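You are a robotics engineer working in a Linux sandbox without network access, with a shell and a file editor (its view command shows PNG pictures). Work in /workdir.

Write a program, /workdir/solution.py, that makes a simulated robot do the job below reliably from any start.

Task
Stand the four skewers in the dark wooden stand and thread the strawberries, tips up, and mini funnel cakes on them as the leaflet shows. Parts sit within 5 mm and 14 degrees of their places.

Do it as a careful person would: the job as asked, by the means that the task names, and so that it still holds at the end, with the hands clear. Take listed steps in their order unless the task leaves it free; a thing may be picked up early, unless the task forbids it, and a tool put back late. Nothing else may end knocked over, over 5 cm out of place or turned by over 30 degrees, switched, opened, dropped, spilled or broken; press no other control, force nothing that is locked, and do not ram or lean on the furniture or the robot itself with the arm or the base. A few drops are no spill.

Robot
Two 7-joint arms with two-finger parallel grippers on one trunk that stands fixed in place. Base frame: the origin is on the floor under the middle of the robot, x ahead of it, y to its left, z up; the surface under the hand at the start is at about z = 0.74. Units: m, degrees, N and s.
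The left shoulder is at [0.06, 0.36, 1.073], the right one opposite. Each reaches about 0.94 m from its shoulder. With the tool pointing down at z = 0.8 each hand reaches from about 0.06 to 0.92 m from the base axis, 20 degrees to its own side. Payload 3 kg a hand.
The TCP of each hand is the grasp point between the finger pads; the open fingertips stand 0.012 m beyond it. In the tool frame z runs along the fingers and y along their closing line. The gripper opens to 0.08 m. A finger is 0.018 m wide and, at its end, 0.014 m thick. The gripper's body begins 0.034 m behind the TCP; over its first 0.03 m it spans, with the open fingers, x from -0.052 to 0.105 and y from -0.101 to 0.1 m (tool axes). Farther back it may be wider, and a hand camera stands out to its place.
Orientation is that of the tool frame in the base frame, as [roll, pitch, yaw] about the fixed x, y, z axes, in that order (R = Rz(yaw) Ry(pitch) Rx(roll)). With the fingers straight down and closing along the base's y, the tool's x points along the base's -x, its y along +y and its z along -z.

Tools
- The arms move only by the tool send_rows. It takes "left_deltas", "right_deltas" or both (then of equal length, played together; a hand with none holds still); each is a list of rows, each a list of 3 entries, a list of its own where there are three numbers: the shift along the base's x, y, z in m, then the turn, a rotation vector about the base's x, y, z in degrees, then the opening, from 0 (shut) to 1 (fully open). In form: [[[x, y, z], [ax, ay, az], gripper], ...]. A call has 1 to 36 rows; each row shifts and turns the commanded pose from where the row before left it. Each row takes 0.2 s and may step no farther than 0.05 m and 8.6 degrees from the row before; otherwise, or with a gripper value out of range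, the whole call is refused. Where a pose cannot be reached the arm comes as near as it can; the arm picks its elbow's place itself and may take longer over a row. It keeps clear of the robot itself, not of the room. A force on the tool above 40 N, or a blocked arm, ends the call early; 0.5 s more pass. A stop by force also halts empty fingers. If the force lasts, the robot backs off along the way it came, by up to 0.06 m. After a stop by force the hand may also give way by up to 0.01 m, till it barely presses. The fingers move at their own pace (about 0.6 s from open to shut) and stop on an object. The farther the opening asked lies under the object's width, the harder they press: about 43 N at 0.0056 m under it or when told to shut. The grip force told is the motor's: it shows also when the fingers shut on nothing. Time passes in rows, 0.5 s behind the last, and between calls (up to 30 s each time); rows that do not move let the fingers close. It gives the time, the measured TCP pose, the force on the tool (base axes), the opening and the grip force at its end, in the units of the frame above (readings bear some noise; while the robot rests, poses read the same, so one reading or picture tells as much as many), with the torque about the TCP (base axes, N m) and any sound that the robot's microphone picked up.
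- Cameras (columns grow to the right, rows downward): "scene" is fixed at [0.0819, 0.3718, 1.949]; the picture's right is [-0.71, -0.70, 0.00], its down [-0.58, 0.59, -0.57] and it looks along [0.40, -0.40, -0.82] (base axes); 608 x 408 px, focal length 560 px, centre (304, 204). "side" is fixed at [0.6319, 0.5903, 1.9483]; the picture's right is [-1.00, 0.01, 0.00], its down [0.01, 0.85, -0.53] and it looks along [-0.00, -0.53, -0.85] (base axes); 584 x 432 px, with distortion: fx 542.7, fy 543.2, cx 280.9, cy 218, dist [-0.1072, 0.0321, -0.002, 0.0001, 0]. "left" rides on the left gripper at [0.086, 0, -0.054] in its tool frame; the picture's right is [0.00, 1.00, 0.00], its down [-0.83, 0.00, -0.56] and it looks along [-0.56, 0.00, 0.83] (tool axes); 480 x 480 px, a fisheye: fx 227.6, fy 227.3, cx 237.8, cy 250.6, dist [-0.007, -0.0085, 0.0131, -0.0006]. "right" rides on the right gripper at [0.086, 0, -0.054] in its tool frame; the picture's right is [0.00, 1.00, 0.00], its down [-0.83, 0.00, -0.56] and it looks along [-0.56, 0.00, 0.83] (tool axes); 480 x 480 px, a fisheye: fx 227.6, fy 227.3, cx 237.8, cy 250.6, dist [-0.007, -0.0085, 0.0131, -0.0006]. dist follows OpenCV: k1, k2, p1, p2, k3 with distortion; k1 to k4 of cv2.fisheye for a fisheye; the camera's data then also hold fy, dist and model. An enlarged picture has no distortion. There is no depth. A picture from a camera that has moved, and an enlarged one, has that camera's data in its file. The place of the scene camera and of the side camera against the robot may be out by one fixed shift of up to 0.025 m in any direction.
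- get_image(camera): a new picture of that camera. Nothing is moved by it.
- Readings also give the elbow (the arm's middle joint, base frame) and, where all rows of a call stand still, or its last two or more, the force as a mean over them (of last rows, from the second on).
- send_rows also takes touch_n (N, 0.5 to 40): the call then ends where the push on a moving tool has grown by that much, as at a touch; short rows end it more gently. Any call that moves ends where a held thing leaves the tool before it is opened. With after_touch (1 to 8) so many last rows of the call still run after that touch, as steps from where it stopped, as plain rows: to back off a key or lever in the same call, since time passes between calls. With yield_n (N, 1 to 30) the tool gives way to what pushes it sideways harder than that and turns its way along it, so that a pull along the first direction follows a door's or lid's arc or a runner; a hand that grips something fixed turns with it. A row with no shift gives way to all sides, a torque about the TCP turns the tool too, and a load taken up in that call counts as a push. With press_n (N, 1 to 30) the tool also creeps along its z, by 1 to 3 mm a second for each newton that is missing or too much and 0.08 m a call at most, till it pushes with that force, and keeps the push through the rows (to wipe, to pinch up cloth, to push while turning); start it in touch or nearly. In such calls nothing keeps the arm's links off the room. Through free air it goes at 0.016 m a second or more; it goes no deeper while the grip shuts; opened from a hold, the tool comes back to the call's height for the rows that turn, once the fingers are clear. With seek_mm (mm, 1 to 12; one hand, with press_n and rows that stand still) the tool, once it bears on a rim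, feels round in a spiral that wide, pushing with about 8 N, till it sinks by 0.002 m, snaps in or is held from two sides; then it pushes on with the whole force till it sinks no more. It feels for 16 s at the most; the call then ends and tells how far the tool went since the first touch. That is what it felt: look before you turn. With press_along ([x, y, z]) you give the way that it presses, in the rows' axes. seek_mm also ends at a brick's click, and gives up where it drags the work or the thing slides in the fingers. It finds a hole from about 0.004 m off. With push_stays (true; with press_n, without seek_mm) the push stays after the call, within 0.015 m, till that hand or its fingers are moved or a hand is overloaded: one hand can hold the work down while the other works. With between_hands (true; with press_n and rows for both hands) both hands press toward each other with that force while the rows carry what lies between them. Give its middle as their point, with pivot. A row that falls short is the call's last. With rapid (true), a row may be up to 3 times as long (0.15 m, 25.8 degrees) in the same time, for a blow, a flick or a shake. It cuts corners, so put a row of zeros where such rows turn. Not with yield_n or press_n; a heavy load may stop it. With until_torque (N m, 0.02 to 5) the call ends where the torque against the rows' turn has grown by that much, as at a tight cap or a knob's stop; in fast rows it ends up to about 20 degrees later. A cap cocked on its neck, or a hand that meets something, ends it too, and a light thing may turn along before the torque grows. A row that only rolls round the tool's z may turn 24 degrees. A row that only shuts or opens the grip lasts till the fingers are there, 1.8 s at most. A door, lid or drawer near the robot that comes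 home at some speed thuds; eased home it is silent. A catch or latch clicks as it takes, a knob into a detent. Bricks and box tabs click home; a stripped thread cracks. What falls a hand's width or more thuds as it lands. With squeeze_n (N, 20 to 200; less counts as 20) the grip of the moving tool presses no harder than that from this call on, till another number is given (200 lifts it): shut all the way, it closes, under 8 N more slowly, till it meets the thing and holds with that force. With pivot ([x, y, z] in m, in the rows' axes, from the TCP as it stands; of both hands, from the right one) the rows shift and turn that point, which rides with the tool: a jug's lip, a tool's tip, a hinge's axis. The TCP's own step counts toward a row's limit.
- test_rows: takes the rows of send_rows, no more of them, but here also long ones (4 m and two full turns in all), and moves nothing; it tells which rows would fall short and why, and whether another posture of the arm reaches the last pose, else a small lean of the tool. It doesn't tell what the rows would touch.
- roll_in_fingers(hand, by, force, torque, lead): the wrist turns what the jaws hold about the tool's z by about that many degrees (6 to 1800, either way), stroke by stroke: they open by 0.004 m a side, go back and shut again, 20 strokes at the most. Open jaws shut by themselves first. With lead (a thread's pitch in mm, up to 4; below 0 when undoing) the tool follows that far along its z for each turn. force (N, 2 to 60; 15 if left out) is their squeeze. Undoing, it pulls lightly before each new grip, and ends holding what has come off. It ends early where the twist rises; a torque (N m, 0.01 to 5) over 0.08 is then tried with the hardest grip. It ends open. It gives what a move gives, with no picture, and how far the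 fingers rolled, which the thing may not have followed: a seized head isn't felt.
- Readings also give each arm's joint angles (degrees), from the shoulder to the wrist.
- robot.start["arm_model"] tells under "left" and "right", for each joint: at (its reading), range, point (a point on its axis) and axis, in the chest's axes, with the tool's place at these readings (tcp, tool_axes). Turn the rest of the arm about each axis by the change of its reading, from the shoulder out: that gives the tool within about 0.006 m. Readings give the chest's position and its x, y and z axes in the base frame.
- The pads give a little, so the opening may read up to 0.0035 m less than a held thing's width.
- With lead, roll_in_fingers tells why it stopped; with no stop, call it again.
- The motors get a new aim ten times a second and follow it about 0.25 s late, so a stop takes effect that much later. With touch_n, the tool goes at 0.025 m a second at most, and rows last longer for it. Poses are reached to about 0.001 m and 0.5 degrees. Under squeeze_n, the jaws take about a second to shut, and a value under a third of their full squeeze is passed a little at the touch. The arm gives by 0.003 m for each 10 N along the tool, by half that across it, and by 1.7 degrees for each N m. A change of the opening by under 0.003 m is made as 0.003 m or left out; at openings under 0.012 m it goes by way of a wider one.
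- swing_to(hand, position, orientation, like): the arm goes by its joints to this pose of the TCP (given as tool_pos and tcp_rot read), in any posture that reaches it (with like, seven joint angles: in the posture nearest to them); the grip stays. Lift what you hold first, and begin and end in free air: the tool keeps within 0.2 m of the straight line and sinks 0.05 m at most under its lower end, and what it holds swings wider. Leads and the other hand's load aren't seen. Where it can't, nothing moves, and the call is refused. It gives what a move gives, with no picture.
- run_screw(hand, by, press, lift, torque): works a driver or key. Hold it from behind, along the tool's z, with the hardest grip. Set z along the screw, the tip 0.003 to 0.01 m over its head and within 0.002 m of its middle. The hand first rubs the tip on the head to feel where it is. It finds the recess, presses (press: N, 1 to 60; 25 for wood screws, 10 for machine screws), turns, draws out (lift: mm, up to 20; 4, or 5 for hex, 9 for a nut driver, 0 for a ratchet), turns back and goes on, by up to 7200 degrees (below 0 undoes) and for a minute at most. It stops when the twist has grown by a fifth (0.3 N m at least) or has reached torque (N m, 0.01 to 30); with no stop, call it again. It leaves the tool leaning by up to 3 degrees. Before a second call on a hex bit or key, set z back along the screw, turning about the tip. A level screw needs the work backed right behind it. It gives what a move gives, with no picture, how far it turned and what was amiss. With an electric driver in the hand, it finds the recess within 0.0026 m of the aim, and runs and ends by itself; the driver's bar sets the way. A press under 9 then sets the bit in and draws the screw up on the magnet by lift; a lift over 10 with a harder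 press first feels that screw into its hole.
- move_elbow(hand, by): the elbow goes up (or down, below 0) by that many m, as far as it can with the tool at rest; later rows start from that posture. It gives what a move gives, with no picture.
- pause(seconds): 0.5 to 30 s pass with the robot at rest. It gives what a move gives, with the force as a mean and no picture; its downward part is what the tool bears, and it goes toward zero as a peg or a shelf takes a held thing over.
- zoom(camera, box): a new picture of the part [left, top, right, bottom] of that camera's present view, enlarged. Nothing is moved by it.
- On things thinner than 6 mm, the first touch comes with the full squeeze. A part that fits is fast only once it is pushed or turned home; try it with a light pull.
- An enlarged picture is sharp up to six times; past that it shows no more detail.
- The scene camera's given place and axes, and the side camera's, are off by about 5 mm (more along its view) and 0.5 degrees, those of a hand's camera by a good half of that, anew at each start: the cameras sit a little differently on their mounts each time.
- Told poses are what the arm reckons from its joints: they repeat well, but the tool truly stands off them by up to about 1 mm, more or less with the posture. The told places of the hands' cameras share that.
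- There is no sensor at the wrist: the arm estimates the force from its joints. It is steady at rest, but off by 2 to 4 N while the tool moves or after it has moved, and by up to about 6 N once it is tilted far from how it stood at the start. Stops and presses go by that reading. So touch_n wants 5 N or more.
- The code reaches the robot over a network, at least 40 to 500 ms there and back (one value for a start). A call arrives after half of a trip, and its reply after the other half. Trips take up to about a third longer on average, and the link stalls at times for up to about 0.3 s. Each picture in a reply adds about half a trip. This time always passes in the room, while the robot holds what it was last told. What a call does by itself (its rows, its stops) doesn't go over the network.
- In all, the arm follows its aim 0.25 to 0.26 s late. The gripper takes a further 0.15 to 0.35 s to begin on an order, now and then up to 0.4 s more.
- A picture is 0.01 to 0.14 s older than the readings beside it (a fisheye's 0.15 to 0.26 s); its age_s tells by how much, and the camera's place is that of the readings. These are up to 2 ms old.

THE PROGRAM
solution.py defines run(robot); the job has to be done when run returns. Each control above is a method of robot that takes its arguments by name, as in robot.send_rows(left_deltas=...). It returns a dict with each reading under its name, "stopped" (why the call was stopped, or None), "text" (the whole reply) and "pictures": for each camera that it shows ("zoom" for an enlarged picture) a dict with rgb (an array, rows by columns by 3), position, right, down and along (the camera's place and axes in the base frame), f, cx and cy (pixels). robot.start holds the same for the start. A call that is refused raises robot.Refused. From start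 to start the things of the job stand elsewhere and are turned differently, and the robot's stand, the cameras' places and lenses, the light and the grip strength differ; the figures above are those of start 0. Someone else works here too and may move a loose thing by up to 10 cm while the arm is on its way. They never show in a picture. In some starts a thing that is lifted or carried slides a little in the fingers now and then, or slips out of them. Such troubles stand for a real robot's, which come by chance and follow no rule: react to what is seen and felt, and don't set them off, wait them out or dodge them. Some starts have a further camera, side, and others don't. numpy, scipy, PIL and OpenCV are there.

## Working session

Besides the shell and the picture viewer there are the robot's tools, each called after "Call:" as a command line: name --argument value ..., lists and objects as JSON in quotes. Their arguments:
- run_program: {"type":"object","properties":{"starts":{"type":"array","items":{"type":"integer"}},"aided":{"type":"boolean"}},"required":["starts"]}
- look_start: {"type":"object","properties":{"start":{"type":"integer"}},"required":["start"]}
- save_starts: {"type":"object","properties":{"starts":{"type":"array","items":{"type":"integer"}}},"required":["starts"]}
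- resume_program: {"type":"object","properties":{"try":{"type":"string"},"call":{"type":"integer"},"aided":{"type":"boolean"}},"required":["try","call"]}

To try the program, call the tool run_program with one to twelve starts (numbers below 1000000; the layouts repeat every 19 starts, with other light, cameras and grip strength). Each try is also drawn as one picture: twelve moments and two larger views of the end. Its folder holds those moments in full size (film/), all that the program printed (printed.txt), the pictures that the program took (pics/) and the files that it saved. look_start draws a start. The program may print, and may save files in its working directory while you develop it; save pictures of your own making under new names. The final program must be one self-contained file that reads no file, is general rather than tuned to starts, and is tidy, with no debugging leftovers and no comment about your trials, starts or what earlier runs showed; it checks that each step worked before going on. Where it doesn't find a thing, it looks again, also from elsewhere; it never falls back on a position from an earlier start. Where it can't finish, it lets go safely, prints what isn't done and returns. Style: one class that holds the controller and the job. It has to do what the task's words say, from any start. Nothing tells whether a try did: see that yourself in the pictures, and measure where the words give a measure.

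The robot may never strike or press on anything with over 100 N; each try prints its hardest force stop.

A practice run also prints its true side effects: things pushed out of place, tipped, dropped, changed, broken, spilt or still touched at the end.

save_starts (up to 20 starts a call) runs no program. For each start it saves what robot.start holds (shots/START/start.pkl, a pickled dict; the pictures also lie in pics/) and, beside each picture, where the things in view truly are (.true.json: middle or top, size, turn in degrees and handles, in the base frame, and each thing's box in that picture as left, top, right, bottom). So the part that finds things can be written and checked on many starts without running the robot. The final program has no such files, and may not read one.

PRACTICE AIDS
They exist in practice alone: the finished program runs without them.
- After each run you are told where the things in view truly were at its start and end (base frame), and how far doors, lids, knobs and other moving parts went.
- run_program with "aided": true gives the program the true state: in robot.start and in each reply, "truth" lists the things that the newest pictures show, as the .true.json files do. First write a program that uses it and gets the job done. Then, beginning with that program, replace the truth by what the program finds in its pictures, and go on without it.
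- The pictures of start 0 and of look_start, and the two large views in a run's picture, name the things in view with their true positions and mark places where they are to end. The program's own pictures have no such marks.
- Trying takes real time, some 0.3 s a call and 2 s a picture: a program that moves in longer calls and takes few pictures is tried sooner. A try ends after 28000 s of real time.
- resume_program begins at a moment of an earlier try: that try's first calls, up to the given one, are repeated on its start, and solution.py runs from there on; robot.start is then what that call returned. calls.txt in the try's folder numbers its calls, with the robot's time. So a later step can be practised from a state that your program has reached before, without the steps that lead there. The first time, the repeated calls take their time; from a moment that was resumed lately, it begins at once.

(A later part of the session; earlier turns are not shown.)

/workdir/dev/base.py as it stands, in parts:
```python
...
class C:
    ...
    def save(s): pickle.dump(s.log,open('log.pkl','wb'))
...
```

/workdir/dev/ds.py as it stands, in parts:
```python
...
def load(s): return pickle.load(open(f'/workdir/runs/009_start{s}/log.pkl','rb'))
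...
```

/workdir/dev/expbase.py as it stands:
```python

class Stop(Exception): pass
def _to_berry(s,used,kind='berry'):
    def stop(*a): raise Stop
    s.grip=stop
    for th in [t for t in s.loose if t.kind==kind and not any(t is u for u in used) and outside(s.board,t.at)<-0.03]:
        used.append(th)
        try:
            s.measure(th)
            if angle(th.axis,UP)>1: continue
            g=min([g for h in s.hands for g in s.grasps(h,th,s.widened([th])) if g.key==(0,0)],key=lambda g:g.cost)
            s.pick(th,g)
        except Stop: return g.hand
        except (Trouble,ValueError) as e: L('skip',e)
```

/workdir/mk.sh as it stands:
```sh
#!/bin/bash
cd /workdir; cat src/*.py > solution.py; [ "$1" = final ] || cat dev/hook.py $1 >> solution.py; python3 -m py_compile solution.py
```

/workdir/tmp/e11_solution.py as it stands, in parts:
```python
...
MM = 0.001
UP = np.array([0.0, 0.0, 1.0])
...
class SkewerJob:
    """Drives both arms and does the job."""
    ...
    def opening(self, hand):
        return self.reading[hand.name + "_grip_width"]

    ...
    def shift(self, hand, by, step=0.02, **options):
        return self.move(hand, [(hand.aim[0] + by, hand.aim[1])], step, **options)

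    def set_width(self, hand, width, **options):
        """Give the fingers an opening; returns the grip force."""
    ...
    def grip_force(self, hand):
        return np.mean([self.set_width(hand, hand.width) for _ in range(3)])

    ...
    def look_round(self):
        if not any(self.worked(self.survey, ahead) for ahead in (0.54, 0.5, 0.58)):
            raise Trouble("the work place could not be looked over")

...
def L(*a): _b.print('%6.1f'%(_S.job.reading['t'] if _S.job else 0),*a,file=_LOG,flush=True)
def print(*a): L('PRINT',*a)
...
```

```bash
cd /workdir; for s in 41 40 38; do echo == $s; grep 'EXP\|skip' runs/033_start$s/log.txt | sed 's/ *[0-9.]* EXP //; s/[0-9.]*>//g' | cut -c1-200; done
```

```text
== 41
air 200 42.0/42.0 45.3/45.0 41.4/41.0 45.2/45.0 41.2/41.0 44.9/45.0 39.4/39.0 44.4/44.0 38.0/38.0 43.6/44.0 39.0/39.0 44.0/44.0 39.8/40.0 45.5/46.0
air 20 42.4/42.0 46.1/46.0 42.0/42.0 47.0/47.0 42.2/42.0 46.8/47.0 41.7/42.0 47.3/47.0 43.5/44.0 47.2/47.0 42.5/43.0 48.8/49.0 43.7/44.0 48.5/48.0
W 34.10000000000001 34.3 0.7666666666666666
200 34.1/33.0:4.6 33.1/33.7:2.8 34.1/34.1:2.0 33.1/33.8:2.6 34.1/34.1:1.4 33.1/33.8:2.4 34.1/34.2:1.4 33.1/33.8:1.6 34.1/34.2:1.5 33.1/33.8:1.9 34.1/34.2:1.8 33.1/33.8:2.4
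20 34.1/34.2:1.5 33.1/33.8:2.6 34.1/34.2:1.5 33.1/33.8:2.3 34.1/34.2:1.8 33.1/33.8:2.8 34.1/34.2:1.2 33.1/33.8:2.5 34.1/34.2:1.2 33.1/33.8:2.5 34.1/34.1:1.5 33.1/33.8:2.7
200 34.1/34.2:0.6 33.1/33.8:2.7 34.1/34.1:1.7 33.1/33.8:2.6 34.1/34.2:0.7 33.1/33.8:2.2 34.1/34.1:1.7 33.1/33.8:2.0 34.1/34.1:1.2 33.1/33.8:2.9 34.1/34.1:1.3 33.1/33.8:2.0
20 34.1/34.1:1.5 33.1/33.8:2.5 34.1/34.1:2.2 33.1/33.8:2.4 34.1/34.1:1.8 33.1/33.8:2.2 34.1/34.1:1.5 33.1/33.8:2.0 34.1/34.1:1.3 33.1/33.8:2.0 34.1/34.1:1.3 33.1/33.8:2.2
200 34.1/34.1:1.6 33.1/33.8:2.0 34.1/34.1:1.4 33.1/33.8:2.1 34.1/34.1:1.3 33.1/33.8:2.2 34.1/34.1:1.6 33.1/33.8:2.0 34.1/34.1:1.5 33.1/33.8:2.6 34.1/34.1:1.5 33.1/33.8:2.6
20 34.1/34.1:1.7 33.1/33.8:2.1 34.1/34.1:1.4 33.1/33.8:2.5 34.1/34.1:1.5 33.1/33.8:2.7 34.1/34.1:1.0 33.1/33.8:2.2 34.1/34.1:0.9 33.1/33.8:2.1 34.1/34.1:1.7 33.1/33.8:2.3
200 34.1/34.1:1.5 33.1/33.8:2.3 34.1/34.1:1.8 33.1/33.8:2.2 34.1/34.1:1.4 33.1/33.8:2.3 34.1/34.1:1.4 33.1/33.7:2.0 34.1/34.1:1.6 33.1/33.8:2.5 34.1/34.1:1.0 33.1/33.8:1.9
20 34.1/34.1:1.0 33.1/33.8:2.4 34.1/34.1:1.2 33.1/33.8:2.4 34.1/34.1:1.6 33.1/33.7:2.8 34.1/34.1:1.8 33.1/33.7:2.3 34.1/34.1:1.8 33.1/33.7:2.4 34.1/34.1:1.4 33.1/33.7:2.3
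W 36.7 36.900000000000006 0.6666666666666666
200 36.7/37.1:0.6 35.7/35.2:4.9 36.7/37.2:0.1 35.7/35.1:5.1 36.7/37.1:0.1 35.7/35.2:4.6 36.7/37.2:0.1 35.7/35.1:4.8 36.7/37.1:0.2 35.7/35.1:5.1 36.7/37.1:0.0 35.7/35.1:4.6
20 36.7/37.1:0.1 35.7/35.1:4.6 36.7/37.1:0.1 35.7/35.1:4.7 36.7/37.1:0.1 35.7/35.1:4.6 36.7/37.1:0.0 35.7/35.1:5.0 36.7/37.1:0.0 35.7/35.1:5.1 36.7/37.1:0.1 35.7/35.1:4.7
200 36.7/37.1:0.1 35.7/35.1:5.5 36.7/37.1:0.1 35.7/35.0:5.4 36.7/37.1:0.1 35.7/35.1:4.7 36.7/37.1:0.1 35.7/35.0:5.1 36.7/37.0:0.2 35.7/35.0:5.3 36.7/37.0:0.5 35.7/35.0:5.1
20 36.7/37.0:0.1 35.7/35.0:4.9 36.7/37.0:0.1 35.7/35.0:4.8 36.7/37.0:0.1 35.7/35.0:4.8 36.7/37.0:0.1 35.7/35.0:5.0 36.7/37.0:0.1 35.7/35.0:4.9 36.7/37.0:0.0 35.7/34.9:4.9
200 36.7/36.9:0.1 35.7/34.9:5.1 36.7/36.9:0.1 35.7/34.9:4.6 36.7/36.9:0.0 35.7/34.9:4.8 36.7/36.9:0.0 35.7/34.9:5.1 36.7/36.9:0.0 35.7/34.8:4.8 36.7/36.9:0.7 35.7/34.9:4.6
20 36.7/36.9:0.2 35.7/34.9:5.2 36.7/36.9:0.1 35.7/34.9:5.3 36.7/36.9:0.0 35.7/34.8:5.2 36.7/36.9:0.1 35.7/34.9:4.6 36.7/36.9:0.0 35.7/34.9:5.0 36.7/36.9:0.0 35.7/34.9:4.8
200 36.7/36.9:0.1 35.7/34.8:5.2 36.7/36.9:0.0 35.7/34.8:5.4 36.7/36.9:0.0 35.7/34.7:4.7 36.7/36.9:0.0 35.7/34.7:5.2 36.7/36.9:0.0 35.7/34.8:5.4 36.7/36.9:0.0 35.7/34.8:4.8
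20 36.7/36.9:0.1 35.7/34.8:5.5 36.7/36.9:0.0 35.7/35.5:0.0 36.7/36.5:0.1 35.7/35.5:0.0 36.7/36.5:0.1 35.7/35.5:0.0 36.7/36.5:0.2 35.7/35.5:0.0 36.7/36.5:0.0 35.7/35.5:0.1
== 40
air 200 40.7/41.0 45.1/45.1 40.1/40.0 44.9/45.1 41.5/42.1 45.4/45.1 40.6/41.0 45.2/45.1 41.0/41.0 45.6/45.9 40.6/41.0 44.3/44.0 40.8/41.0 44.6/45.1
air 20 40.3/40.0 44.3/44.0 38.8/38.9 43.9/44.0 39.2/38.9 44.7/45.1 41.7/42.1 47.2/47.0 43.6/44.0 47.1/47.0 43.4/42.9 47.6/48.1 42.7/42.9 48.3/48.1
W 37.0 37.3 0.7333333333333334
200 37.0/35.9:5.2 36.0/36.7:2.7 37.0/37.0:1.3 36.0/36.7:2.3 37.0/37.0:1.6 36.0/36.7:2.1 37.0/37.0:1.5 36.0/36.7:1.7 37.0/37.0:1.3 36.0/36.7:2.1 37.0/37.0:1.5 36.0/36.7:2.6
20 37.0/37.0:1.1 36.0/36.7:2.0 37.0/37.0:1.9 36.0/36.7:2.7 37.0/37.0:1.6 36.0/36.7:2.5 37.0/37.0:1.2 36.0/36.7:2.2 37.0/37.0:1.3 36.0/36.7:2.1 37.0/37.0:0.8 36.0/36.7:2.9
200 37.0/37.0:1.4 36.0/36.7:2.6 37.0/37.0:1.1 36.0/36.7:2.6 37.0/37.0:1.1 36.0/36.7:2.0 37.0/37.0:1.6 36.0/36.7:3.0 37.0/37.0:1.3 36.0/36.7:2.2 37.0/37.0:1.6 36.0/36.7:2.3
20 37.0/37.0:1.1 36.0/36.7:2.4 37.0/37.0:1.3 36.0/36.7:1.6 37.0/37.0:1.1 36.0/36.7:2.5 37.0/37.0:1.8 36.0/36.7:2.4 37.0/37.0:1.6 36.0/36.7:2.0 37.0/37.0:1.5 36.0/36.7:2.9
200 37.0/37.0:1.6 36.0/36.7:2.1 37.0/37.0:1.5 36.0/36.7:2.2 37.0/37.0:1.4 36.0/36.7:2.4 37.0/37.0:1.6 36.0/36.7:2.0 37.0/37.0:1.8 36.0/36.7:2.3 37.0/37.0:1.3 36.0/36.7:2.4
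20 37.0/37.0:1.5 36.0/36.7:1.9 37.0/37.0:1.2 36.0/36.7:1.9 37.0/37.0:1.7 36.0/36.7:2.4 37.0/37.0:1.8 36.0/36.7:2.2 37.0/37.0:1.4 36.0/36.7:2.2 37.0/37.0:2.1 36.0/36.7:2.6
200 37.0/37.0:1.1 36.0/36.7:1.7 37.0/37.0:2.2 36.0/36.7:2.3 37.0/37.0:1.6 36.0/36.7:2.1 37.0/37.0:1.4 36.0/36.7:2.1 37.0/37.0:1.0 36.0/36.7:2.1 37.0/37.0:1.6 36.0/36.7:2.2
20 37.0/37.0:1.4 36.0/36.7:3.2 37.0/37.0:1.8 36.0/36.7:2.6 37.0/37.0:0.9 36.0/36.7:1.8 37.0/37.0:1.6 36.0/36.7:2.4 37.0/37.0:1.5 36.0/36.7:2.6 37.0/37.0:1.3 36.0/36.7:2.3
W 35.699999999999996 35.9 1.1666666666666667
200 35.7/34.6:5.1 34.7/35.4:2.0 35.7/35.6:1.2 34.7/35.4:2.1 35.7/35.6:1.5 34.7/35.4:2.3 35.7/35.6:1.1 34.7/35.4:2.2 35.7/35.6:1.6 34.7/35.4:2.4 35.7/35.6:1.6 34.7/35.4:2.3
20 35.7/35.6:1.7 34.7/35.4:2.4 35.7/35.6:1.6 34.7/35.4:2.4 35.7/35.6:1.6 34.7/35.4:2.1 35.7/35.6:1.4 34.7/35.4:2.8 35.7/35.6:1.7 34.7/35.4:2.2 35.7/35.6:1.4 34.7/35.4:2.5
200 35.7/35.6:1.3 34.7/35.4:2.2 35.7/35.6:1.7 34.7/35.4:2.0 35.7/35.6:1.7 34.7/35.4:2.6 35.7/35.6:1.5 34.7/35.4:2.0 35.7/35.6:1.4 34.7/35.4:2.4 35.7/35.6:1.5 34.7/35.4:2.8
20 35.7/35.6:1.3 34.7/35.4:2.7 35.7/35.6:1.9 34.7/35.4:2.5 35.7/35.6:1.5 34.7/35.4:2.0 35.7/35.6:1.1 34.7/35.4:2.0 35.7/35.6:1.1 34.7/35.4:2.4 35.7/35.6:1.3 34.7/35.4:2.6
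200 35.7/35.6:1.2 34.7/35.4:2.6 35.7/35.6:0.9 34.7/35.4:2.0 35.7/35.6:1.1 34.7/35.4:2.6 35.7/35.6:1.7 34.7/35.4:1.8 35.7/35.6:1.1 34.7/35.4:2.8 35.7/35.6:1.8 34.7/35.4:2.4
20 35.7/35.6:1.9 34.7/35.4:2.6 35.7/35.6:1.6 34.7/35.4:2.4 35.7/35.6:1.4 34.7/35.4:1.9 35.7/35.6:1.4 34.7/35.4:2.1 35.7/35.6:1.5 34.7/35.1:2.3 35.7/35.6:1.3 34.7/35.4:2.1
200 35.7/35.6:1.3 34.7/35.4:2.5 35.7/35.6:1.4 34.7/35.1:2.0 35.7/35.6:1.4 34.7/35.1:2.7 35.7/35.6:1.7 34.7/35.4:2.4 35.7/35.6:1.0 34.7/35.4:2.5 35.7/35.6:0.5 34.7/35.1:2.2
20 35.7/35.6:1.6 34.7/35.1:2.3 35.7/35.6:1.2 34.7/35.4:2.2 35.7/35.6:1.7 34.7/35.1:2.4 35.7/35.6:1.5 34.7/35.4:2.7 35.7/35.6:1.3 34.7/35.4:2.2 35.7/35.6:1.9 34.7/35.1:2.1
== 38
air 200 41.8/42.1 46.0/46.1 42.7/42.8 48.4/47.9 42.0/42.1 47.6/47.9 42.0/42.1 45.2/45.0 42.0/42.1 46.8/47.2 43.5/43.9 49.7/50.0 45.8/46.1 49.4/49.0
air 20 40.5/40.0 43.5/43.9 39.9/40.0 44.1/43.9 40.5/40.0 43.6/43.9 40.3/40.0 43.3/42.8 36.9/37.1 42.1/42.1 38.6/38.9 42.2/42.1 36.8/37.1 40.7/41.0
W 38.1 38.199999999999996 0.4666666666666666
200 38.1/38.2:0.1 37.1/37.4:1.2 38.1/38.5:0.1 37.1/36.4:4.3 38.1/38.5:0.1 37.1/36.4:4.7 38.1/38.5:0.1 37.1/36.4:4.8 38.1/38.5:0.1 37.1/36.4:4.5 38.1/38.2:0.1 37.1/36.4:4.1
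20 38.1/38.5:0.0 37.1/36.4:4.2 38.1/38.2:0.1 37.1/36.4:4.1 38.1/38.5:0.1 37.1/36.4:4.4 38.1/38.2:0.0 37.1/36.4:4.5 38.1/38.5:0.1 37.1/36.4:4.3 38.1/38.5:0.1 37.1/36.4:4.1
200 38.1/38.5:0.1 37.1/36.4:4.6 38.1/38.5:0.1 37.1/36.4:4.3 38.1/38.5:0.0 37.1/36.4:4.3 38.1/38.5:0.0 37.1/36.4:4.6 38.1/38.5:0.0 37.1/36.4:4.8 38.1/38.5:0.0 37.1/36.4:4.0
20 38.1/38.5:0.1 37.1/36.4:4.5 38.1/38.5:0.1 37.1/36.4:4.2 38.1/38.5:0.0 37.1/36.4:4.2 38.1/38.5:0.0 37.1/36.4:4.8 38.1/38.5:0.0 37.1/36.4:4.8 38.1/38.5:0.1 37.1/36.4:4.3
200 38.1/38.5:0.1 37.1/36.4:4.4 38.1/38.5:0.1 37.1/36.4:4.2 38.1/38.5:0.0 37.1/36.4:3.9 38.1/38.5:0.1 37.1/36.4:4.1 38.1/38.5:0.0 37.1/36.4:4.3 38.1/38.5:0.1 37.1/36.4:3.7
20 38.1/38.5:0.1 37.1/36.4:3.9 38.1/38.5:0.1 37.1/36.4:4.1 38.1/38.5:0.1 37.1/36.4:4.0 38.1/38.5:0.1 37.1/36.4:4.6 38.1/38.5:0.0 37.1/36.4:4.1 38.1/38.5:0.1 37.1/36.4:4.2
200 38.1/38.5:0.0 37.1/36.4:4.3 38.1/38.5:0.0 37.1/36.4:4.5 38.1/38.5:0.0 37.1/36.4:4.7 38.1/38.5:0.1 37.1/36.4:4.8 38.1/38.5:0.1 37.1/36.4:4.1 38.1/38.5:0.0 37.1/36.4:4.5
20 38.1/38.5:0.1 37.1/36.4:4.4 38.1/38.5:0.0 37.1/36.4:4.2 38.1/38.5:0.1 37.1/36.4:3.8 38.1/38.5:0.1 37.1/36.4:4.7 38.1/38.5:0.1 37.1/36.4:4.4 38.1/38.5:0.0 37.1/36.4:4.4
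W 37.0 37.1 0.4666666666666666
200 37.0/37.4:0.3 36.0/32.8:16.9 35.0/35.3:0.5 34.0/33.8:4.4 35.0/35.3:0.4 34.0/34.9:1.9 35.0/35.3:0.7 34.0/34.6:1.9 35.0/35.3:0.7 34.0/34.6:2.0 35.0/35.3:1.1 34.0/34.6:2.0
20 35.0/35.3:1.2 34.0/34.6:2.5 35.0/35.3:1.0 34.0/34.6:1.8 35.0/35.3:0.8 34.0/34.6:2.3 35.0/35.3:0.8 34.0/34.6:1.7 35.0/35.3:1.1 34.0/34.6:1.9 35.0/35.3:1.1 34.0/34.6:1.8
200 35.0/35.3:0.8 34.0/34.6:1.3 35.0/35.3:1.4 34.0/34.6:1.2 35.0/35.3:1.2 34.0/34.6:1.8 35.0/35.3:1.2 34.0/34.6:1.7 35.0/35.3:0.9 34.0/34.6:2.1 35.0/35.3:0.6 34.0/34.6:2.1
20 35.0/35.3:0.9 34.0/34.6:2.0 35.0/35.3:0.4 34.0/34.6:1.8 35.0/35.3:0.6 34.0/34.6:2.2 35.0/34.9:0.9 34.0/34.6:2.3 35.0/35.3:0.6 34.0/34.6:1.6 35.0/34.9:0.8 34.0/34.6:2.3
200 35.0/35.3:1.2 34.0/34.6:1.6 35.0/34.9:1.1 34.0/34.6:1.7 35.0/35.3:1.1 34.0/34.6:1.9 35.0/35.3:0.7 34.0/34.6:1.6 35.0/35.3:1.1 34.0/34.6:2.0 35.0/34.9:1.0 34.0/34.6:1.7
20 35.0/34.9:0.7 34.0/34.6:1.3 35.0/34.9:0.7 34.0/34.6:1.7 35.0/35.3:1.0 34.0/34.6:1.7 35.0/34.9:1.0 34.0/34.6:1.6 35.0/35.3:0.9 34.0/34.6:1.6 35.0/34.9:1.1 34.0/34.6:2.1
200 35.0/34.9:1.2 34.0/34.6:2.5 35.0/34.9:0.9 34.0/34.6:1.6 35.0/35.3:1.1 34.0/34.6:2.1 35.0/34.9:0.9 34.0/34.6:1.4 35.0/34.9:0.7 34.0/34.6:1.6 35.0/34.9:0.8 34.0/34.6:2.0
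20 35.0/34.9:1.0 34.0/34.6:1.9 35.0/34.9:1.1 34.0/34.6:1.7 35.0/34.9:1.0 34.0/34.6:2.0 35.0/34.9:0.6 34.0/34.6:1.7 35.0/34.9:0.9 34.0/34.6:2.6 35.0/34.9:0.8 34.0/34.6:1.2
```

```bash
cd /workdir; cat > dev/e15.py <<'EOF'

def _exp(s):
    s.look_round()
    rng=np.random.default_rng(int(s.holes[0][1]*1e4)%1000); used=[]
    def w(x,**k):
        s.set_width(h,x*MM,**k); return s.opening(h)*1000
    F=lambda: s.reading[h.name+'_grip_force']
    for n in range(3):
        h=_to_berry(s,used)
        if not h: break
        m=w(42.5,squeeze_n=200)
        for k in range(9):
            m=w(m-3.75); f=s.grip_force(h)
            if f>0.35: break
            m=w(m+3)
        free=m+f/2.5; L('EXP W',m,f)
        for k in range(60):
            m0=w(m+max(3,round(free+3.5-m)))
            n=np.ceil(m0-free+rng.uniform(0,0.9)); d=rng.uniform(-0.45,0.3)
            a=m0-n-d
            m=w(a); f=F(); st=bool(s.reading['stopped'])
            L('EXP T %.2f %.2f %d %.2f %.2f %.2f %.1f %d'%(free,m0,n,d,a,m,f,st))
            if f>7: free-=2
            elif f>0.7: free+=0.2*(m+f/2.7-free)
            elif m<free-0.4: free-=0.3
        w(50); s.shift(h,0.1*UP)
SkewerJob.run=_exp
EOF
./mk.sh "dev/expbase.py dev/e15.py"; grep '!' runs/033_start41/log.txt | cut -c1-120
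```

```text
(no output)
```

Call:
run_program --starts '[41,52]' --aided true

```text
start 41: the program ran to its end; ended at 601 s after 462 calls; force stops 0; side effects: skewer berry broken; skewer berry broken; skewer berry broken; picture: runs/034_start41/film.png
truly, at the start (base frame, m): bamboo skewer middle [0.55, 0.075, 0.818], turned -90.0 degrees; cored strawberry middle [0.592, 0.445, 0.756], turned -7.0 degrees; mini funnel cake middle [0.472, -0.238, 0.748], turned 162.0 degrees; cored strawberry middle [0.558, 0.166, 0.769], turned -137.0 degrees; bamboo skewer middle [0.55, 0.005, 0.818], turned -90.0 degrees; mini funnel cake middle [0.573, -0.35, 0.76], turned -94.0 degrees; cored strawberry middle [0.582, 0.29, 0.769], turned 159.0 degrees; mini funnel cake middle [0.592, -0.487, 0.748], turned -79.0 degrees; bamboo skewer middle [0.55, -0.065, 0.818], turned -90.0 degrees; mini funnel cake middle [0.608, -0.246, 0.76], turned 80.0 degrees; cored strawberry middle [0.733, 0.371, 0.769], turned 167.0 degrees; mini funnel cake middle [0.78, -0.38, 0.76], turned 33.0 degrees; bamboo skewer middle [0.55, -0.135, 0.818], turned -90.0 degrees; cored strawberry middle [0.652, 0.308, 0.769], turned 33.0 degrees; mini funnel cake middle [0.78, -0.273, 0.76], turned -48.0 degrees; cored strawberry middle [0.659, 0.38, 0.769], turned 17.0 degrees
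truly, at the end (base frame, m): bamboo skewer middle [0.55, 0.075, 0.818], turned -90.0 degrees; cored strawberry middle [0.592, 0.445, 0.756], turned -7.0 degrees; mini funnel cake middle [0.472, -0.238, 0.748], turned 162.0 degrees; cored strawberry middle [0.558, 0.166, 0.769], turned -138.0 degrees; bamboo skewer middle [0.55, 0.005, 0.818], turned -90.0 degrees; mini funnel cake middle [0.573, -0.35, 0.76], turned -94.0 degrees; cored strawberry middle [0.582, 0.29, 0.769], turned 158.0 degrees; mini funnel cake middle [0.592, -0.487, 0.748], turned -79.0 degrees; bamboo skewer middle [0.55, -0.065, 0.818], turned -90.0 degrees; mini funnel cake middle [0.608, -0.246, 0.76], turned 80.0 degrees; cored strawberry middle [0.733, 0.371, 0.769], turned 167.0 degrees; mini funnel cake middle [0.78, -0.38, 0.76], turned 33.0 degrees; bamboo skewer middle [0.55, -0.135, 0.818], turned -90.0 degrees; cored strawberry middle [0.651, 0.308, 0.769], turned 31.0 degrees; mini funnel cake middle [0.78, -0.273, 0.76], turned -48.0 degrees; cored strawberry middle [0.659, 0.38, 0.769], turned 17.0 degrees

start 52: the program ran to its end; ended at 155 s after 122 calls; force stops 0; side effects: skewer berry broken; skewer berry is still touched; picture: runs/034_start52/film.png
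truly, at the start (base frame, m): bamboo skewer middle [0.55, 0.075, 0.818], turned -90.0 degrees; cored strawberry middle [0.594, 0.443, 0.756], turned -35.0 degrees; mini funnel cake middle [0.559, -0.214, 0.76], turned 30.0 degrees; cored strawberry middle [0.52, 0.136, 0.769], turned 70.0 degrees; bamboo skewer middle [0.55, 0.005, 0.818], turned -90.0 degrees; mini funnel cake middle [0.582, -0.36, 0.76], turned -13.0 degrees; cored strawberry middle [0.57, 0.194, 0.769], turned 90.0 degrees; mini funnel cake middle [0.605, -0.449, 0.76], turned -120.0 degrees; bamboo skewer middle [0.55, -0.065, 0.818], turned -90.0 degrees; mini funnel cake middle [0.785, -0.284, 0.76], turned -2.0 degrees; cored strawberry middle [0.679, 0.231, 0.769], turned -147.0 degrees; mini funnel cake middle [0.725, -0.356, 0.76], turned -105.0 degrees; bamboo skewer middle [0.55, -0.135, 0.818], turned -90.0 degrees; cored strawberry middle [0.774, 0.215, 0.769], turned 143.0 degrees; mini funnel cake middle [0.783, -0.449, 0.76], turned -55.0 degrees; cored strawberry middle [0.687, 0.298, 0.769], turned -44.0 degrees
truly, at the end (base frame, m): bamboo skewer middle [0.55, 0.075, 0.818], turned -90.0 degrees; cored strawberry middle [0.594, 0.443, 0.756], turned -35.0 degrees; mini funnel cake middle [0.559, -0.214, 0.76], turned 30.0 degrees; cored strawberry middle [0.52, 0.136, 0.769], turned 70.0 degrees; bamboo skewer middle [0.55, 0.005, 0.818], turned -90.0 degrees; mini funnel cake middle [0.582, -0.36, 0.76], turned -13.0 degrees; cored strawberry middle [0.57, 0.194, 0.769], turned 90.0 degrees; mini funnel cake middle [0.605, -0.449, 0.76], turned -120.0 degrees; bamboo skewer middle [0.55, -0.065, 0.818], turned -90.0 degrees; mini funnel cake middle [0.785, -0.284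, 0.76], turned -2.0 degrees; cored strawberry middle [0.678, 0.23, 0.769], turned -147.0 degrees; mini funnel cake middle [0.725, -0.356, 0.76], turned -105.0 degrees; bamboo skewer middle [0.55, -0.135, 0.818], turned -90.0 degrees; cored strawberry middle [0.774, 0.215, 0.769], turned 143.0 degrees; mini funnel cake middle [0.783, -0.449, 0.76], turned -55.0 degrees; cored strawberry middle [0.687, 0.298, 0.769], turned -44.0 degrees
crash
```

```bash
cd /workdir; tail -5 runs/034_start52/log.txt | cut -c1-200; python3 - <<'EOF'
import numpy as np
for s in (41,52):
    rows=[]
    for l in open(f'/workdir/runs/034_start{s}/log.txt'):
        if 'EXP W' in l: print(l.strip()[:60])
        if 'EXP T' in l: rows.append([float(x) for x in l.split()[3:]])
    R=np.array(rows); free,m0,n,d,a,m,f,st=R.T
    sp=m-f/3.7; over=(m0-n)-sp
    print(s,len(R))
    for i in np.where((over>0.9)|(f>3.2)|(st>0))[0]: print('  i',i,'m0 %.2f n %d d %.2f depth %.2f ask %.2f got %.2f f %.1f st %d'%(m0[i],n[i],d[i],free[i]-m0[i]+n[i],a[i],m[i],f[i],st[i]))
    import matplotlib; 
EOF
```

```text
Refused: -0.01766009217340377 is not a number from 0 to 1

 154.8 end real 376.8784182071686
50.1 EXP W 37.3 0.8666666666666666
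233.0 EXP W 37.199999999999996 0.43333333333333335
434.2 EXP W 37.0 0.6
41 180
  i 3 m0 41.10 n 5 d 0.16 depth 1.56 ask 35.94 got 35.90 f 4.8 st 1
  i 4 m0 40.90 n 5 d 0.20 depth 1.76 ask 35.70 got 35.70 f 5.6 st 1
  i 5 m0 40.80 n 4 d 0.06 depth 0.88 ask 36.74 got 35.90 f 4.8 st 0
  i 6 m0 40.90 n 4 d 0.18 depth 0.78 ask 36.72 got 35.90 f 4.6 st 0
  i 10 m0 40.90 n 4 d 0.12 depth 0.75 ask 36.78 got 35.90 f 4.4 st 0
  i 12 m0 41.30 n 5 d 0.25 depth 1.03 ask 36.05 got 31.40 f 17.6 st 1
  i 15 m0 38.20 n 5 d 0.14 depth 1.73 ask 33.06 got 32.30 f 5.6 st 0
  i 17 m0 38.30 n 5 d 0.06 depth 1.22 ask 33.24 got 32.30 f 4.8 st 0
  i 18 m0 38.30 n 5 d 0.30 depth 1.13 ask 33.00 got 32.30 f 5.3 st 0
  i 20 m0 37.60 n 4 d 0.18 depth 0.71 ask 33.42 got 32.40 f 5.0 st 0
  i 33 m0 35.40 n 5 d 0.11 depth 1.56 ask 30.29 got 29.30 f 8.3 st 1
  i 34 m0 33.30 n 4 d -0.13 depth 0.66 ask 29.43 got 30.20 f 4.4 st 0
  i 35 m0 34.30 n 5 d -0.18 depth 1.03 ask 29.48 got 30.20 f 4.2 st 0
  i 36 m0 34.30 n 5 d 0.16 depth 1.32 ask 29.14 got 29.80 f 5.7 st 0
  i 38 m0 34.70 n 4 d -0.44 depth 0.31 ask 31.14 got 30.00 f 4.6 st 0
  i 40 m0 34.70 n 4 d 0.02 depth 0.50 ask 30.68 got 29.90 f 5.6 st 0
  i 43 m0 35.00 n 5 d 0.14 depth 1.44 ask 29.86 got 26.40 f 22.9 st 1
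  i 45 m0 32.40 n 4 d 0.29 depth 1.04 ask 28.11 got 25.20 f 25.4 st 1
  i 46 m0 31.10 n 5 d 0.01 depth 1.34 ask 26.09 got 27.10 f 3.5 st 0
  i 47 m0 31.10 n 5 d -0.27 depth 1.53 ask 26.37 got 26.90 f 4.2 st 0
  i 48 m0 31.10 n 5 d 0.22 depth 1.69 ask 25.88 got 24.30 f 29.5 st 1
  i 49 m0 29.80 n 5 d -0.42 depth 0.99 ask 25.22 got 25.60 f 3.3 st 0
  i 51 m0 30.00 n 5 d 0.06 depth 1.13 ask 24.94 got 22.90 f 27.9 st 1
  i 52 m0 27.80 n 4 d 0.26 depth 0.33 ask 23.54 got 24.20 f 7.2 st 0
  i 53 m0 27.20 n 6 d -0.15 depth 0.93 ask 21.35 got 23.50 f 13.4 st 0
  i 54 m0 26.50 n 7 d -0.40 depth 0.63 ask 19.90 got 23.20 f 17.3 st 0
  i 55 m0 26.20 n 9 d 0.06 depth 0.93 ask 17.14 got 21.50 f 21.4 st 0
  i 56 m0 24.40 n 9 d -0.44 depth 0.73 ask 15.84 got 21.10 f 28.2 st 0
  i 57 m0 24.10 n 11 d -0.24 depth 1.03 ask 13.34 got 20.00 f 32.8 st 0
  i 58 m0 22.80 n 12 d -0.26 depth 1.33 ask 11.06 got 19.40 f 32.4 st 0
  i 59 m0 22.40 n 13 d -0.04 depth 0.73 ask 9.44 got 18.10 f 34.3 st 0
  i 62 m0 41.00 n 4 d 0.18 depth 0.36 ask 36.82 got 35.70 f 4.4 st 0
  i 68 m0 40.90 n 5 d 0.09 depth 1.45 ask 35.81 got 35.30 f 6.3 st 1
  i 69 m0 41.30 n 5 d 0.19 depth 1.10 ask 36.11 got 30.70 f 15.9 st 1
  i 77 m0 37.60 n 5 d 0.26 depth 1.00 ask 32.34 got 31.70 f 5.1 st 0
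  i 79 m0 37.00 n 5 d 0.19 depth 1.56 ask 31.81 got 27.50 f 20.2 st 1
  i 88 m0 34.10 n 5 d 0.10 depth 1.46 ask 29.00 got 25.30 f 22.4 st 1
  i 89 m0 32.60 n 5 d 0.22 depth 0.96 ask 27.38 got 26.60 f 5.7 st 0
  i 99 m0 30.50 n 5 d 0.13 depth 1.12 ask 25.37 got 24.60 f 5.8 st 0
  i 101 m0 29.90 n 4 d 0.27 depth 0.68 ask 25.63 got 24.80 f 5.6 st 0
  i 104 m0 30.10 n 5 d -0.39 depth 1.44 ask 25.49 got 25.60 f 2.0 st 1
  i 109 m0 29.40 n 4 d 0.02 depth 0.85 ask 25.38 got 24.80 f 5.8 st 0
  i 119 m0 29.50 n 5 d 0.23 depth 1.74 ask 24.27 got 22.00 f 27.0 st 1
  i 144 m0 35.30 n 5 d 0.14 depth 1.39 ask 30.16 got 29.10 f 4.7 st 0
  i 149 m0 34.50 n 4 d 0.26 depth 0.59 ask 30.24 got 29.10 f 5.2 st 0
  i 152 m0 34.70 n 5 d -0.36 depth 1.34 ask 30.06 got 30.20 f 2.0 st 1
  i 153 m0 34.20 n 4 d 0.25 depth 0.82 ask 29.95 got 29.10 f 5.2 st 0
  i 167 m0 32.90 n 5 d 0.14 depth 1.24 ask 27.76 got 26.90 f 5.7 st 0
  i 173 m0 32.10 n 4 d 0.28 depth 0.79 ask 27.82 got 26.90 f 5.6 st 0
  i 174 m0 33.00 n 5 d 0.06 depth 0.91 ask 27.94 got 26.90 f 5.6 st 0
  i 177 m0 31.80 n 4 d 0.09 depth 0.80 ask 27.71 got 26.90 f 5.6 st 0Traceback (most recent call last):
  File "<stdin>", line 11, in <module>
ModuleNotFoundError: No module named 'matplotlib'
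```

```bash
cd /workdir
grep -l test_rows dev/*.py; grep -h -i 'row\b.*short\|would' runs/*/printed.txt | head -8 | cut -c1-400; ls shots | head -30 | tr '\n' ' '; python3 - <<'EOF'
import pickle,numpy as np,glob
np.set_printoptions(precision=4,suppress=True,linewidth=160)
for f in sorted(glob.glob('/workdir/shots/*/start.pkl'))[:1]:
    s=pickle.load(open(f,'rb'))
    for h in ('left','right'):
        m=s['arm_model'][h]
        print(h,type(m), m.keys() if isinstance(m,dict) else '')
        for k,v in m.items(): print(k,v)
    print([k for k in s.keys()])
for f in sorted(glob.glob('/workdir/shots/*/start.pkl')):
    s=pickle.load(open(f,'rb')); print(f.split('/')[-2],s['chest position'],s['chest axes'][0],end=' | ')
EOF
```

```text
0 1 10 11 12 13 14 15 16 17 18 2 3 4 5 6 7 8 9 left <class 'dict'> dict_keys(['at', 'range', 'point', 'axis', 'slides', 'tcp', 'tool_axes'])
at [13.1, -1.67, 5.47, 115.4, 0.17, 66.28, 18.57]
range [[-164.0, 164.0], [-99.0, 99.0], [-164.0, 164.0], [6.0, 174.0], [-164.0, 164.0], [-33.0, 179.0], [-209.0, 119.0]]
point [[0.06, 0.36, 0.0], [0.06, 0.36, 0.0], [0.051, 0.3621, 0.3159], [0.1292, 0.3358, 0.3183], [0.494, 0.2135, 0.2392], [0.494, 0.2135, 0.2392], [0.5774, 0.1856, 0.1322]]
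axis [[0.0, 0.0, -1.0], [0.2266, 0.974, 0.0], [0.0284, -0.0066, -0.9996], [0.3184, 0.9479, 0.0028], [-0.8681, 0.2904, 0.4025], [0.3173, 0.9483, 0.0001], [0.0003, -0.0002, 1.0]]
slides [False, False, False, False, False, False, False]
tcp [0.5773, 0.1856, 0.0322]
tool_axes [[-1.0, -0.0012, 0.0003], [-0.0012, 1.0, 0.0002], [-0.0003, 0.0002, -1.0]]
right <class 'dict'> dict_keys(['at', 'range', 'point', 'axis', 'slides', 'tcp', 'tool_axes'])
at [-1.37, 0.0, -0.23, 126.95, 0.08, 53.03, -1.74]
range [[-164.0, 164.0], [-99.0, 99.0], [-164.0, 164.0], [6.0, 174.0], [-164.0, 164.0], [-33.0, 179.0], [-209.0, 119.0]]
point [[0.06, -0.36, 0.0], [0.06, -0.36, 0.0], [0.06, -0.36, 0.316], [0.1425, -0.3623, 0.316], [0.4988, -0.3723, 0.1511], [0.4988, -0.3723, 0.1511], [0.5868, -0.3747, 0.0441]]
axis [[0.0, 0.0, 1.0], [0.024, 0.9997, 0.0], [0.0, 0.0, 1.0], [0.028, 0.9996, 0.0], [0.7988, -0.0224, -0.6012], [0.0288, 0.9996, 0.0011], [0.0003, 0.0011, -1.0]]
slides [False, False, False, False, False, False, False]
tcp [0.5868, -0.3746, -0.0559]
tool_axes [[-1.0, -0.0015, -0.0003], [-0.0015, 1.0, 0.0011], [0.0003, 0.0011, -1.0]]
['stopped', 'text', 't', 'left_tool_pos', 'left_tcp_rot', 'left_force', 'left_ft_torque', 'left_grip_width', 'left_grip_force', 'left_joint angles', 'left_elbow', 'right_tool_pos', 'right_tcp_rot', 'right_force', 'right_ft_torque', 'right_grip_width', 'right_grip_force', 'right_joint angles', 'right_elbow', 'chest position', 'chest axes', 'pictures', 'arm_model']
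0 [-0.0, 0.0, 1.073] [1.0, 0.0004, 0.0] | 1 [-0.0, 0.0001, 1.0729] [1.0, 0.0004, 0.0] | 10 [-0.0001, 0.0001, 1.0729] [1.0, 0.0004, 0.0] | 11 [0.0001, 0.0, 1.0731] [1.0, 0.0004, 0.0] | 12 [0.0, 0.0001, 1.073] [1.0, 0.0004, 0.0] | 13 [0.0001, -0.0, 1.073] [1.0, 0.0, 0.0] | 14 [0.0001, 0.0001, 1.0731] [1.0, 0.0, 0.0] | 15 [-0.0002, -0.0, 1.0731] [1.0, 0.0004, 0.0] | 16 [0.0003, 0.0, 1.073] [1.0, 0.0004, 0.0] | 17 [0.0001, 0.0, 1.073] [1.0, 0.0004, 0.0] | 18 [-0.0001, 0.0, 1.0731] [1.0, 0.0004, 0.0] | 2 [-0.0, 0.0, 1.0729] [1.0, 0.0, 0.0] | 3 [0.0001, 0.0002, 1.073] [1.0, 0.0004, 0.0] | 4 [0.0, -0.0001, 1.073] [1.0, 0.0004, 0.0] | 5 [0.0001, -0.0001, 1.0729] [1.0, 0.0, 0.0] | 6 [0.0001, -0.0001, 1.073] [1.0, 0.0004, 0.0] | 7 [-0.0002, -0.0, 1.0729] [1.0, 0.0, 0.0] | 8 [-0.0002, -0.0001, 1.0729] [1.0, 0.0004, 0.0] | 9 [-0.0001, -0.0001, 1.073] [1.0, 0.0, 0.0] | 
```

```bash
cd /workdir; grep -h 'MOVEFAIL' runs/02[23]*/log.txt | sed 's/array//g; s/  */ /g' | cut -c1-330 | head -12; awk '$1>225 && $1<245' runs/023_start45/log.txt | grep 'plan\|!' | cut -c1-250
```

```text
 350.0 MOVEFAIL left [618.9 80.2 770.8] (([-20. , 1.2, 0. ]), np.float64(-93.54109874404274), np.float64(21.95062987086567)) at [619. 76.7 768.6] (([-19.8, 1.2, 0. ]), np.float64(-93.50000000998106), np.float64(21.624206197602746)) [14.2, 40.4, 11.4, 111.5, 28.1, 24.6, -96.1] [3.9, 1.5, 1.4] .0, 19.8, 86.5] ; left_force: [3.9, 1
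 247.8 MOVEFAIL left [ 380. 550. 1080.] (([0., 0., 0.]), np.float64(7.105427357601002e-15), np.float64(14.300277449185586)) at [ 634. 166.7 1067.4] (([11.7, 43.7, 0. ]), np.float64(-15.058374002689533), np.float64(48.55307146821039)) [12.9, 60.1, 17.0, 25.9, -8.9, 139.9, 8.0] [1.9, 0.0, 1.3] 179.9, -45.2, 164.9] ; left_force: [1
 252.0 MOVEFAIL left [ 380. 550. 1080.] (([0., 0., 0.]), np.float64(7.105427357601002e-15), np.float64(14.300277449185586)) at [ 632.6 167. 1073. ] (([11.6, 43.6, 0. ]), np.float64(-15.058476352882174), np.float64(48.568377231219074)) [13.0, 59.4, 16.3, 26.1, -8.3, 140.2, 7.9] [-0.2, -0.2, 0.9] 9, -45.1, 164.9] ; left_force: [-0
1006.0 MOVEFAIL left [585.7 175.3 784.8] (([-20. , -34.6, 0. ]), np.float64(-30.00000002085399), np.float64(34.35496574624216)) at [586.8 178.8 812.4] (([-19.9, -34.7, 0. ]), np.float64(-30.190808723680263), np.float64(33.79054105033239)) [-6.7, 35.9, 22.9, 141.7, -1.4, -33.2, -21.1] [-2.9, 1.6, 0.9] , 40.0, 149.7] ; left_force:
1011.3 MOVEFAIL left [586.2 177.2 784.2] (([-20. , -34.6, 0. ]), np.float64(-30.00000002085399), np.float64(34.15661967786957)) at [586.9 176.5 808.3] (([-20. , -34.1, 0. ]), np.float64(-30.007711230733165), np.float64(34.193647153591144)) [-6.6, 36.5, 23.0, 141.2, -1.5, -32.7, -20.8] [-1.0, 0.3, 3.0] [-179.7, 39.5, 150.1] ; lef
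 488.4 MOVEFAIL right [ 486.5 -497.8 930. ] (([0., 0., 0.]), np.float64(3.552713678800501e-15), np.float64(27.09049892656668)) at [ 499.3 -560.8 929.1] (([ 5.1, -20.8, 0. ]), np.float64(9.057323339297305), np.float64(11.37797122582424)) [-46.2, 18.7, 12.6, 116.6, -157.6, -32.8, 118.6] [0.2, 0.0, 0.6] 2, -179.9] ; left_force: [0.
 493.2 MOVEFAIL right [ 540. -500. 1040.] (([0., 0., 0.]), np.float64(0.0), np.float64(28.73979529168804)) at [ 499.3 -560.5 933.8] (([ 4.9, -21.1, 0. ]), np.float64(9.186156055212361), np.float64(11.281512252281232)) [-46.1, 17.9, 12.5, 116.9, -157.5, -32.8, 118.5] [0.2, -0.5, 1.3] 0.2, 180.0] ; left_force: [0.8, 0.1, -0.4] ; l
 497.0 MOVEFAIL right [ 500. -500. 1040.] (([0., 0., 0.]), np.float64(-3.552713678800501e-15), np.float64(27.34987578006988)) at [ 498.1 -559.8 938.7] (([ 4.9, -21.8, 0. ]), np.float64(9.175951252989243), np.float64(11.308204695017707)) [-46.9, 17.0, 12.9, 117.6, -156.4, -32.7, 117.3] [-0.4, 0.1, 1.9] .2, 180.0] ; left_force: [1
 500.9 MOVEFAIL right [ 580. -500. 1040.] (([0., 0., 0.]), np.float64(-7.105427357601002e-15), np.float64(29.931511840507795)) at [ 498.5 -559.8 942.7] (([ 4.8, -21.8, 0. ]), np.float64(9.15623876121509), np.float64(11.34765230679281)) [-46.6, 16.6, 12.7, 117.4, -156.5, -33.2, 117.6] [-0.8, -0.3, 1.7] , 180.0] ; left_force: [1.6
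 397.1 MOVEFAIL left [530.2 252.5 779.3] (([-17.5, -30.3, 0. ]), np.float64(-30.00000001806533), np.float64(27.875794549666864)) at [529.4 252. 800.5] (([-17.8, -30.2, 0. ]), np.float64(-29.92650386052918), np.float64(28.03066588030103)) [-24.2, 33.4, 30.5, 153.1, -3.6, -33.2, -28.8] [2.1, -2.5, -2.0] 9.6, 35.1, 150.2] ; left_fo
 401.8 MOVEFAIL left [529. 252.3 780.1] (([-17.5, -30.3, 0. ]), np.float64(-30.000000018065307), np.float64(27.929674866977706)) at [530.5 252.8 794.4] (([-17.3, -29.9, 0. ]), np.float64(-29.93105084138452), np.float64(27.90426556522985)) [-27.1, 35.7, 34.5, 152.3, 2.2, -33.0, -35.2] [-0.9, -1.9, -1.9] , 34.5, 150.1] ; left_forc
 240.0    ! send_rows None ['the left forearm leant on something, up to 7 N']
 242.5    ! send_rows None ['the left forearm leant on something, up to 7 N']
 244.1    ! send_rows None ['the left forearm leant on something, up to 6 N']
```

```bash
cd /workdir; awk '$1>195 && $1<256' runs/023_start45/log.txt | grep -v ' fit \|MOVEFAIL' | cut -c1-200; grep ' 2[34][0-9]\.[0-9] s' runs/023_start45/calls.txt | tr '\n' ';'; ls runs/023_start45/film
```

```text
 201.7 grip (array([747.5, 182.6, 769.8]), [0.0, -1.4, 0.4])
 233.6   grip 25 37.0/37.0:0.2 0.0 0.1 0.1 40.0/40.0:0.0 36.0/36.2:0.7 0.3 0.7 0.3 39.2/39.2:0.2 35.2/35.6:1.8 1.3 1.9 2.2
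 233.6   held 56 berry[ 4.7 -0.  17.5] ax[-20.2   0.1 -53.6] g1.019 m0.95 first 0.95 d [0.5 0.  0.1] gf 2.2 w 0.0356  err[ 0.4 -0.2  0.2] tilt 0
 235.8   held 57 berry[ 4.5 -0.  17.7] ax[-20.6   0.1 -53.5] g1.019 m0.96 first 0.96 d [-0.3 -0.   0.3] gf 1.3 w 0.0356  err[ 0.4 -0.8 -0.4] tilt 0
 235.8 set_down 
 240.0    ! send_rows None ['the left forearm leant on something, up to 7 N']
 242.5 let_go 
 242.5    ! send_rows None ['the left forearm leant on something, up to 7 N']
 244.1    ! send_rows None ['the left forearm leant on something, up to 6 N']
 245.2    ! send_rows None ['the left forearm leant on something, up to 6 N']
 246.8 survey 
159 230.2 s send_rows;160 231.3 s send_rows;161 232.5 s send_rows;162 233.6 s send_rows;163 233.9 s zoom;164 235.8 s send_rows;165 236.1 s zoom;166 240.0 s send_rows;167 242.5 s send_rows;168 244.1 s send_rows;169 245.2 s send_rows;170 246.8 s send_rows;171 248.0 s send_rows;00_0s.png
01_50s.png
02_86s.png
03_141s.png
04_221s.png
05_310s.png
06_477s.png
07_624s.png
08_770s.png
09_949s.png
10_1115s.png
11_1317s.png
```

```bash
cd /workdir; cp solution.py tmp/sol_keep.py; cat > solution.py <<'EOF'
import numpy as np
from PIL import Image
def run(robot):
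    r=robot.start
    print(r['left_tool_pos'],r['left_tcp_rot'],r['left_joint angles'],r['left_elbow'])
    for rows in ([[[0,0,0.1],[0,0,0],0.47],[[0,0,0.3],[0,0,0],0.47],[[0,0,-0.3],[0,0,0],0.47]],[[[0,0,0.05],[0,0,0],0.47]]):
        t=robot.test_rows(left_deltas=rows); print({k:(v if k!='pictures' else list(v)) for k,v in t.items()})
    ims=[]
    for c in ('scene','side'):
        try: ims.append(robot.get_image(camera=c)['pictures'][c]['rgb'][:408])
        except Exception as e: print(e)
    Image.fromarray(np.hstack(ims)).save('both.png')
EOF
```

```text
(no output)
```

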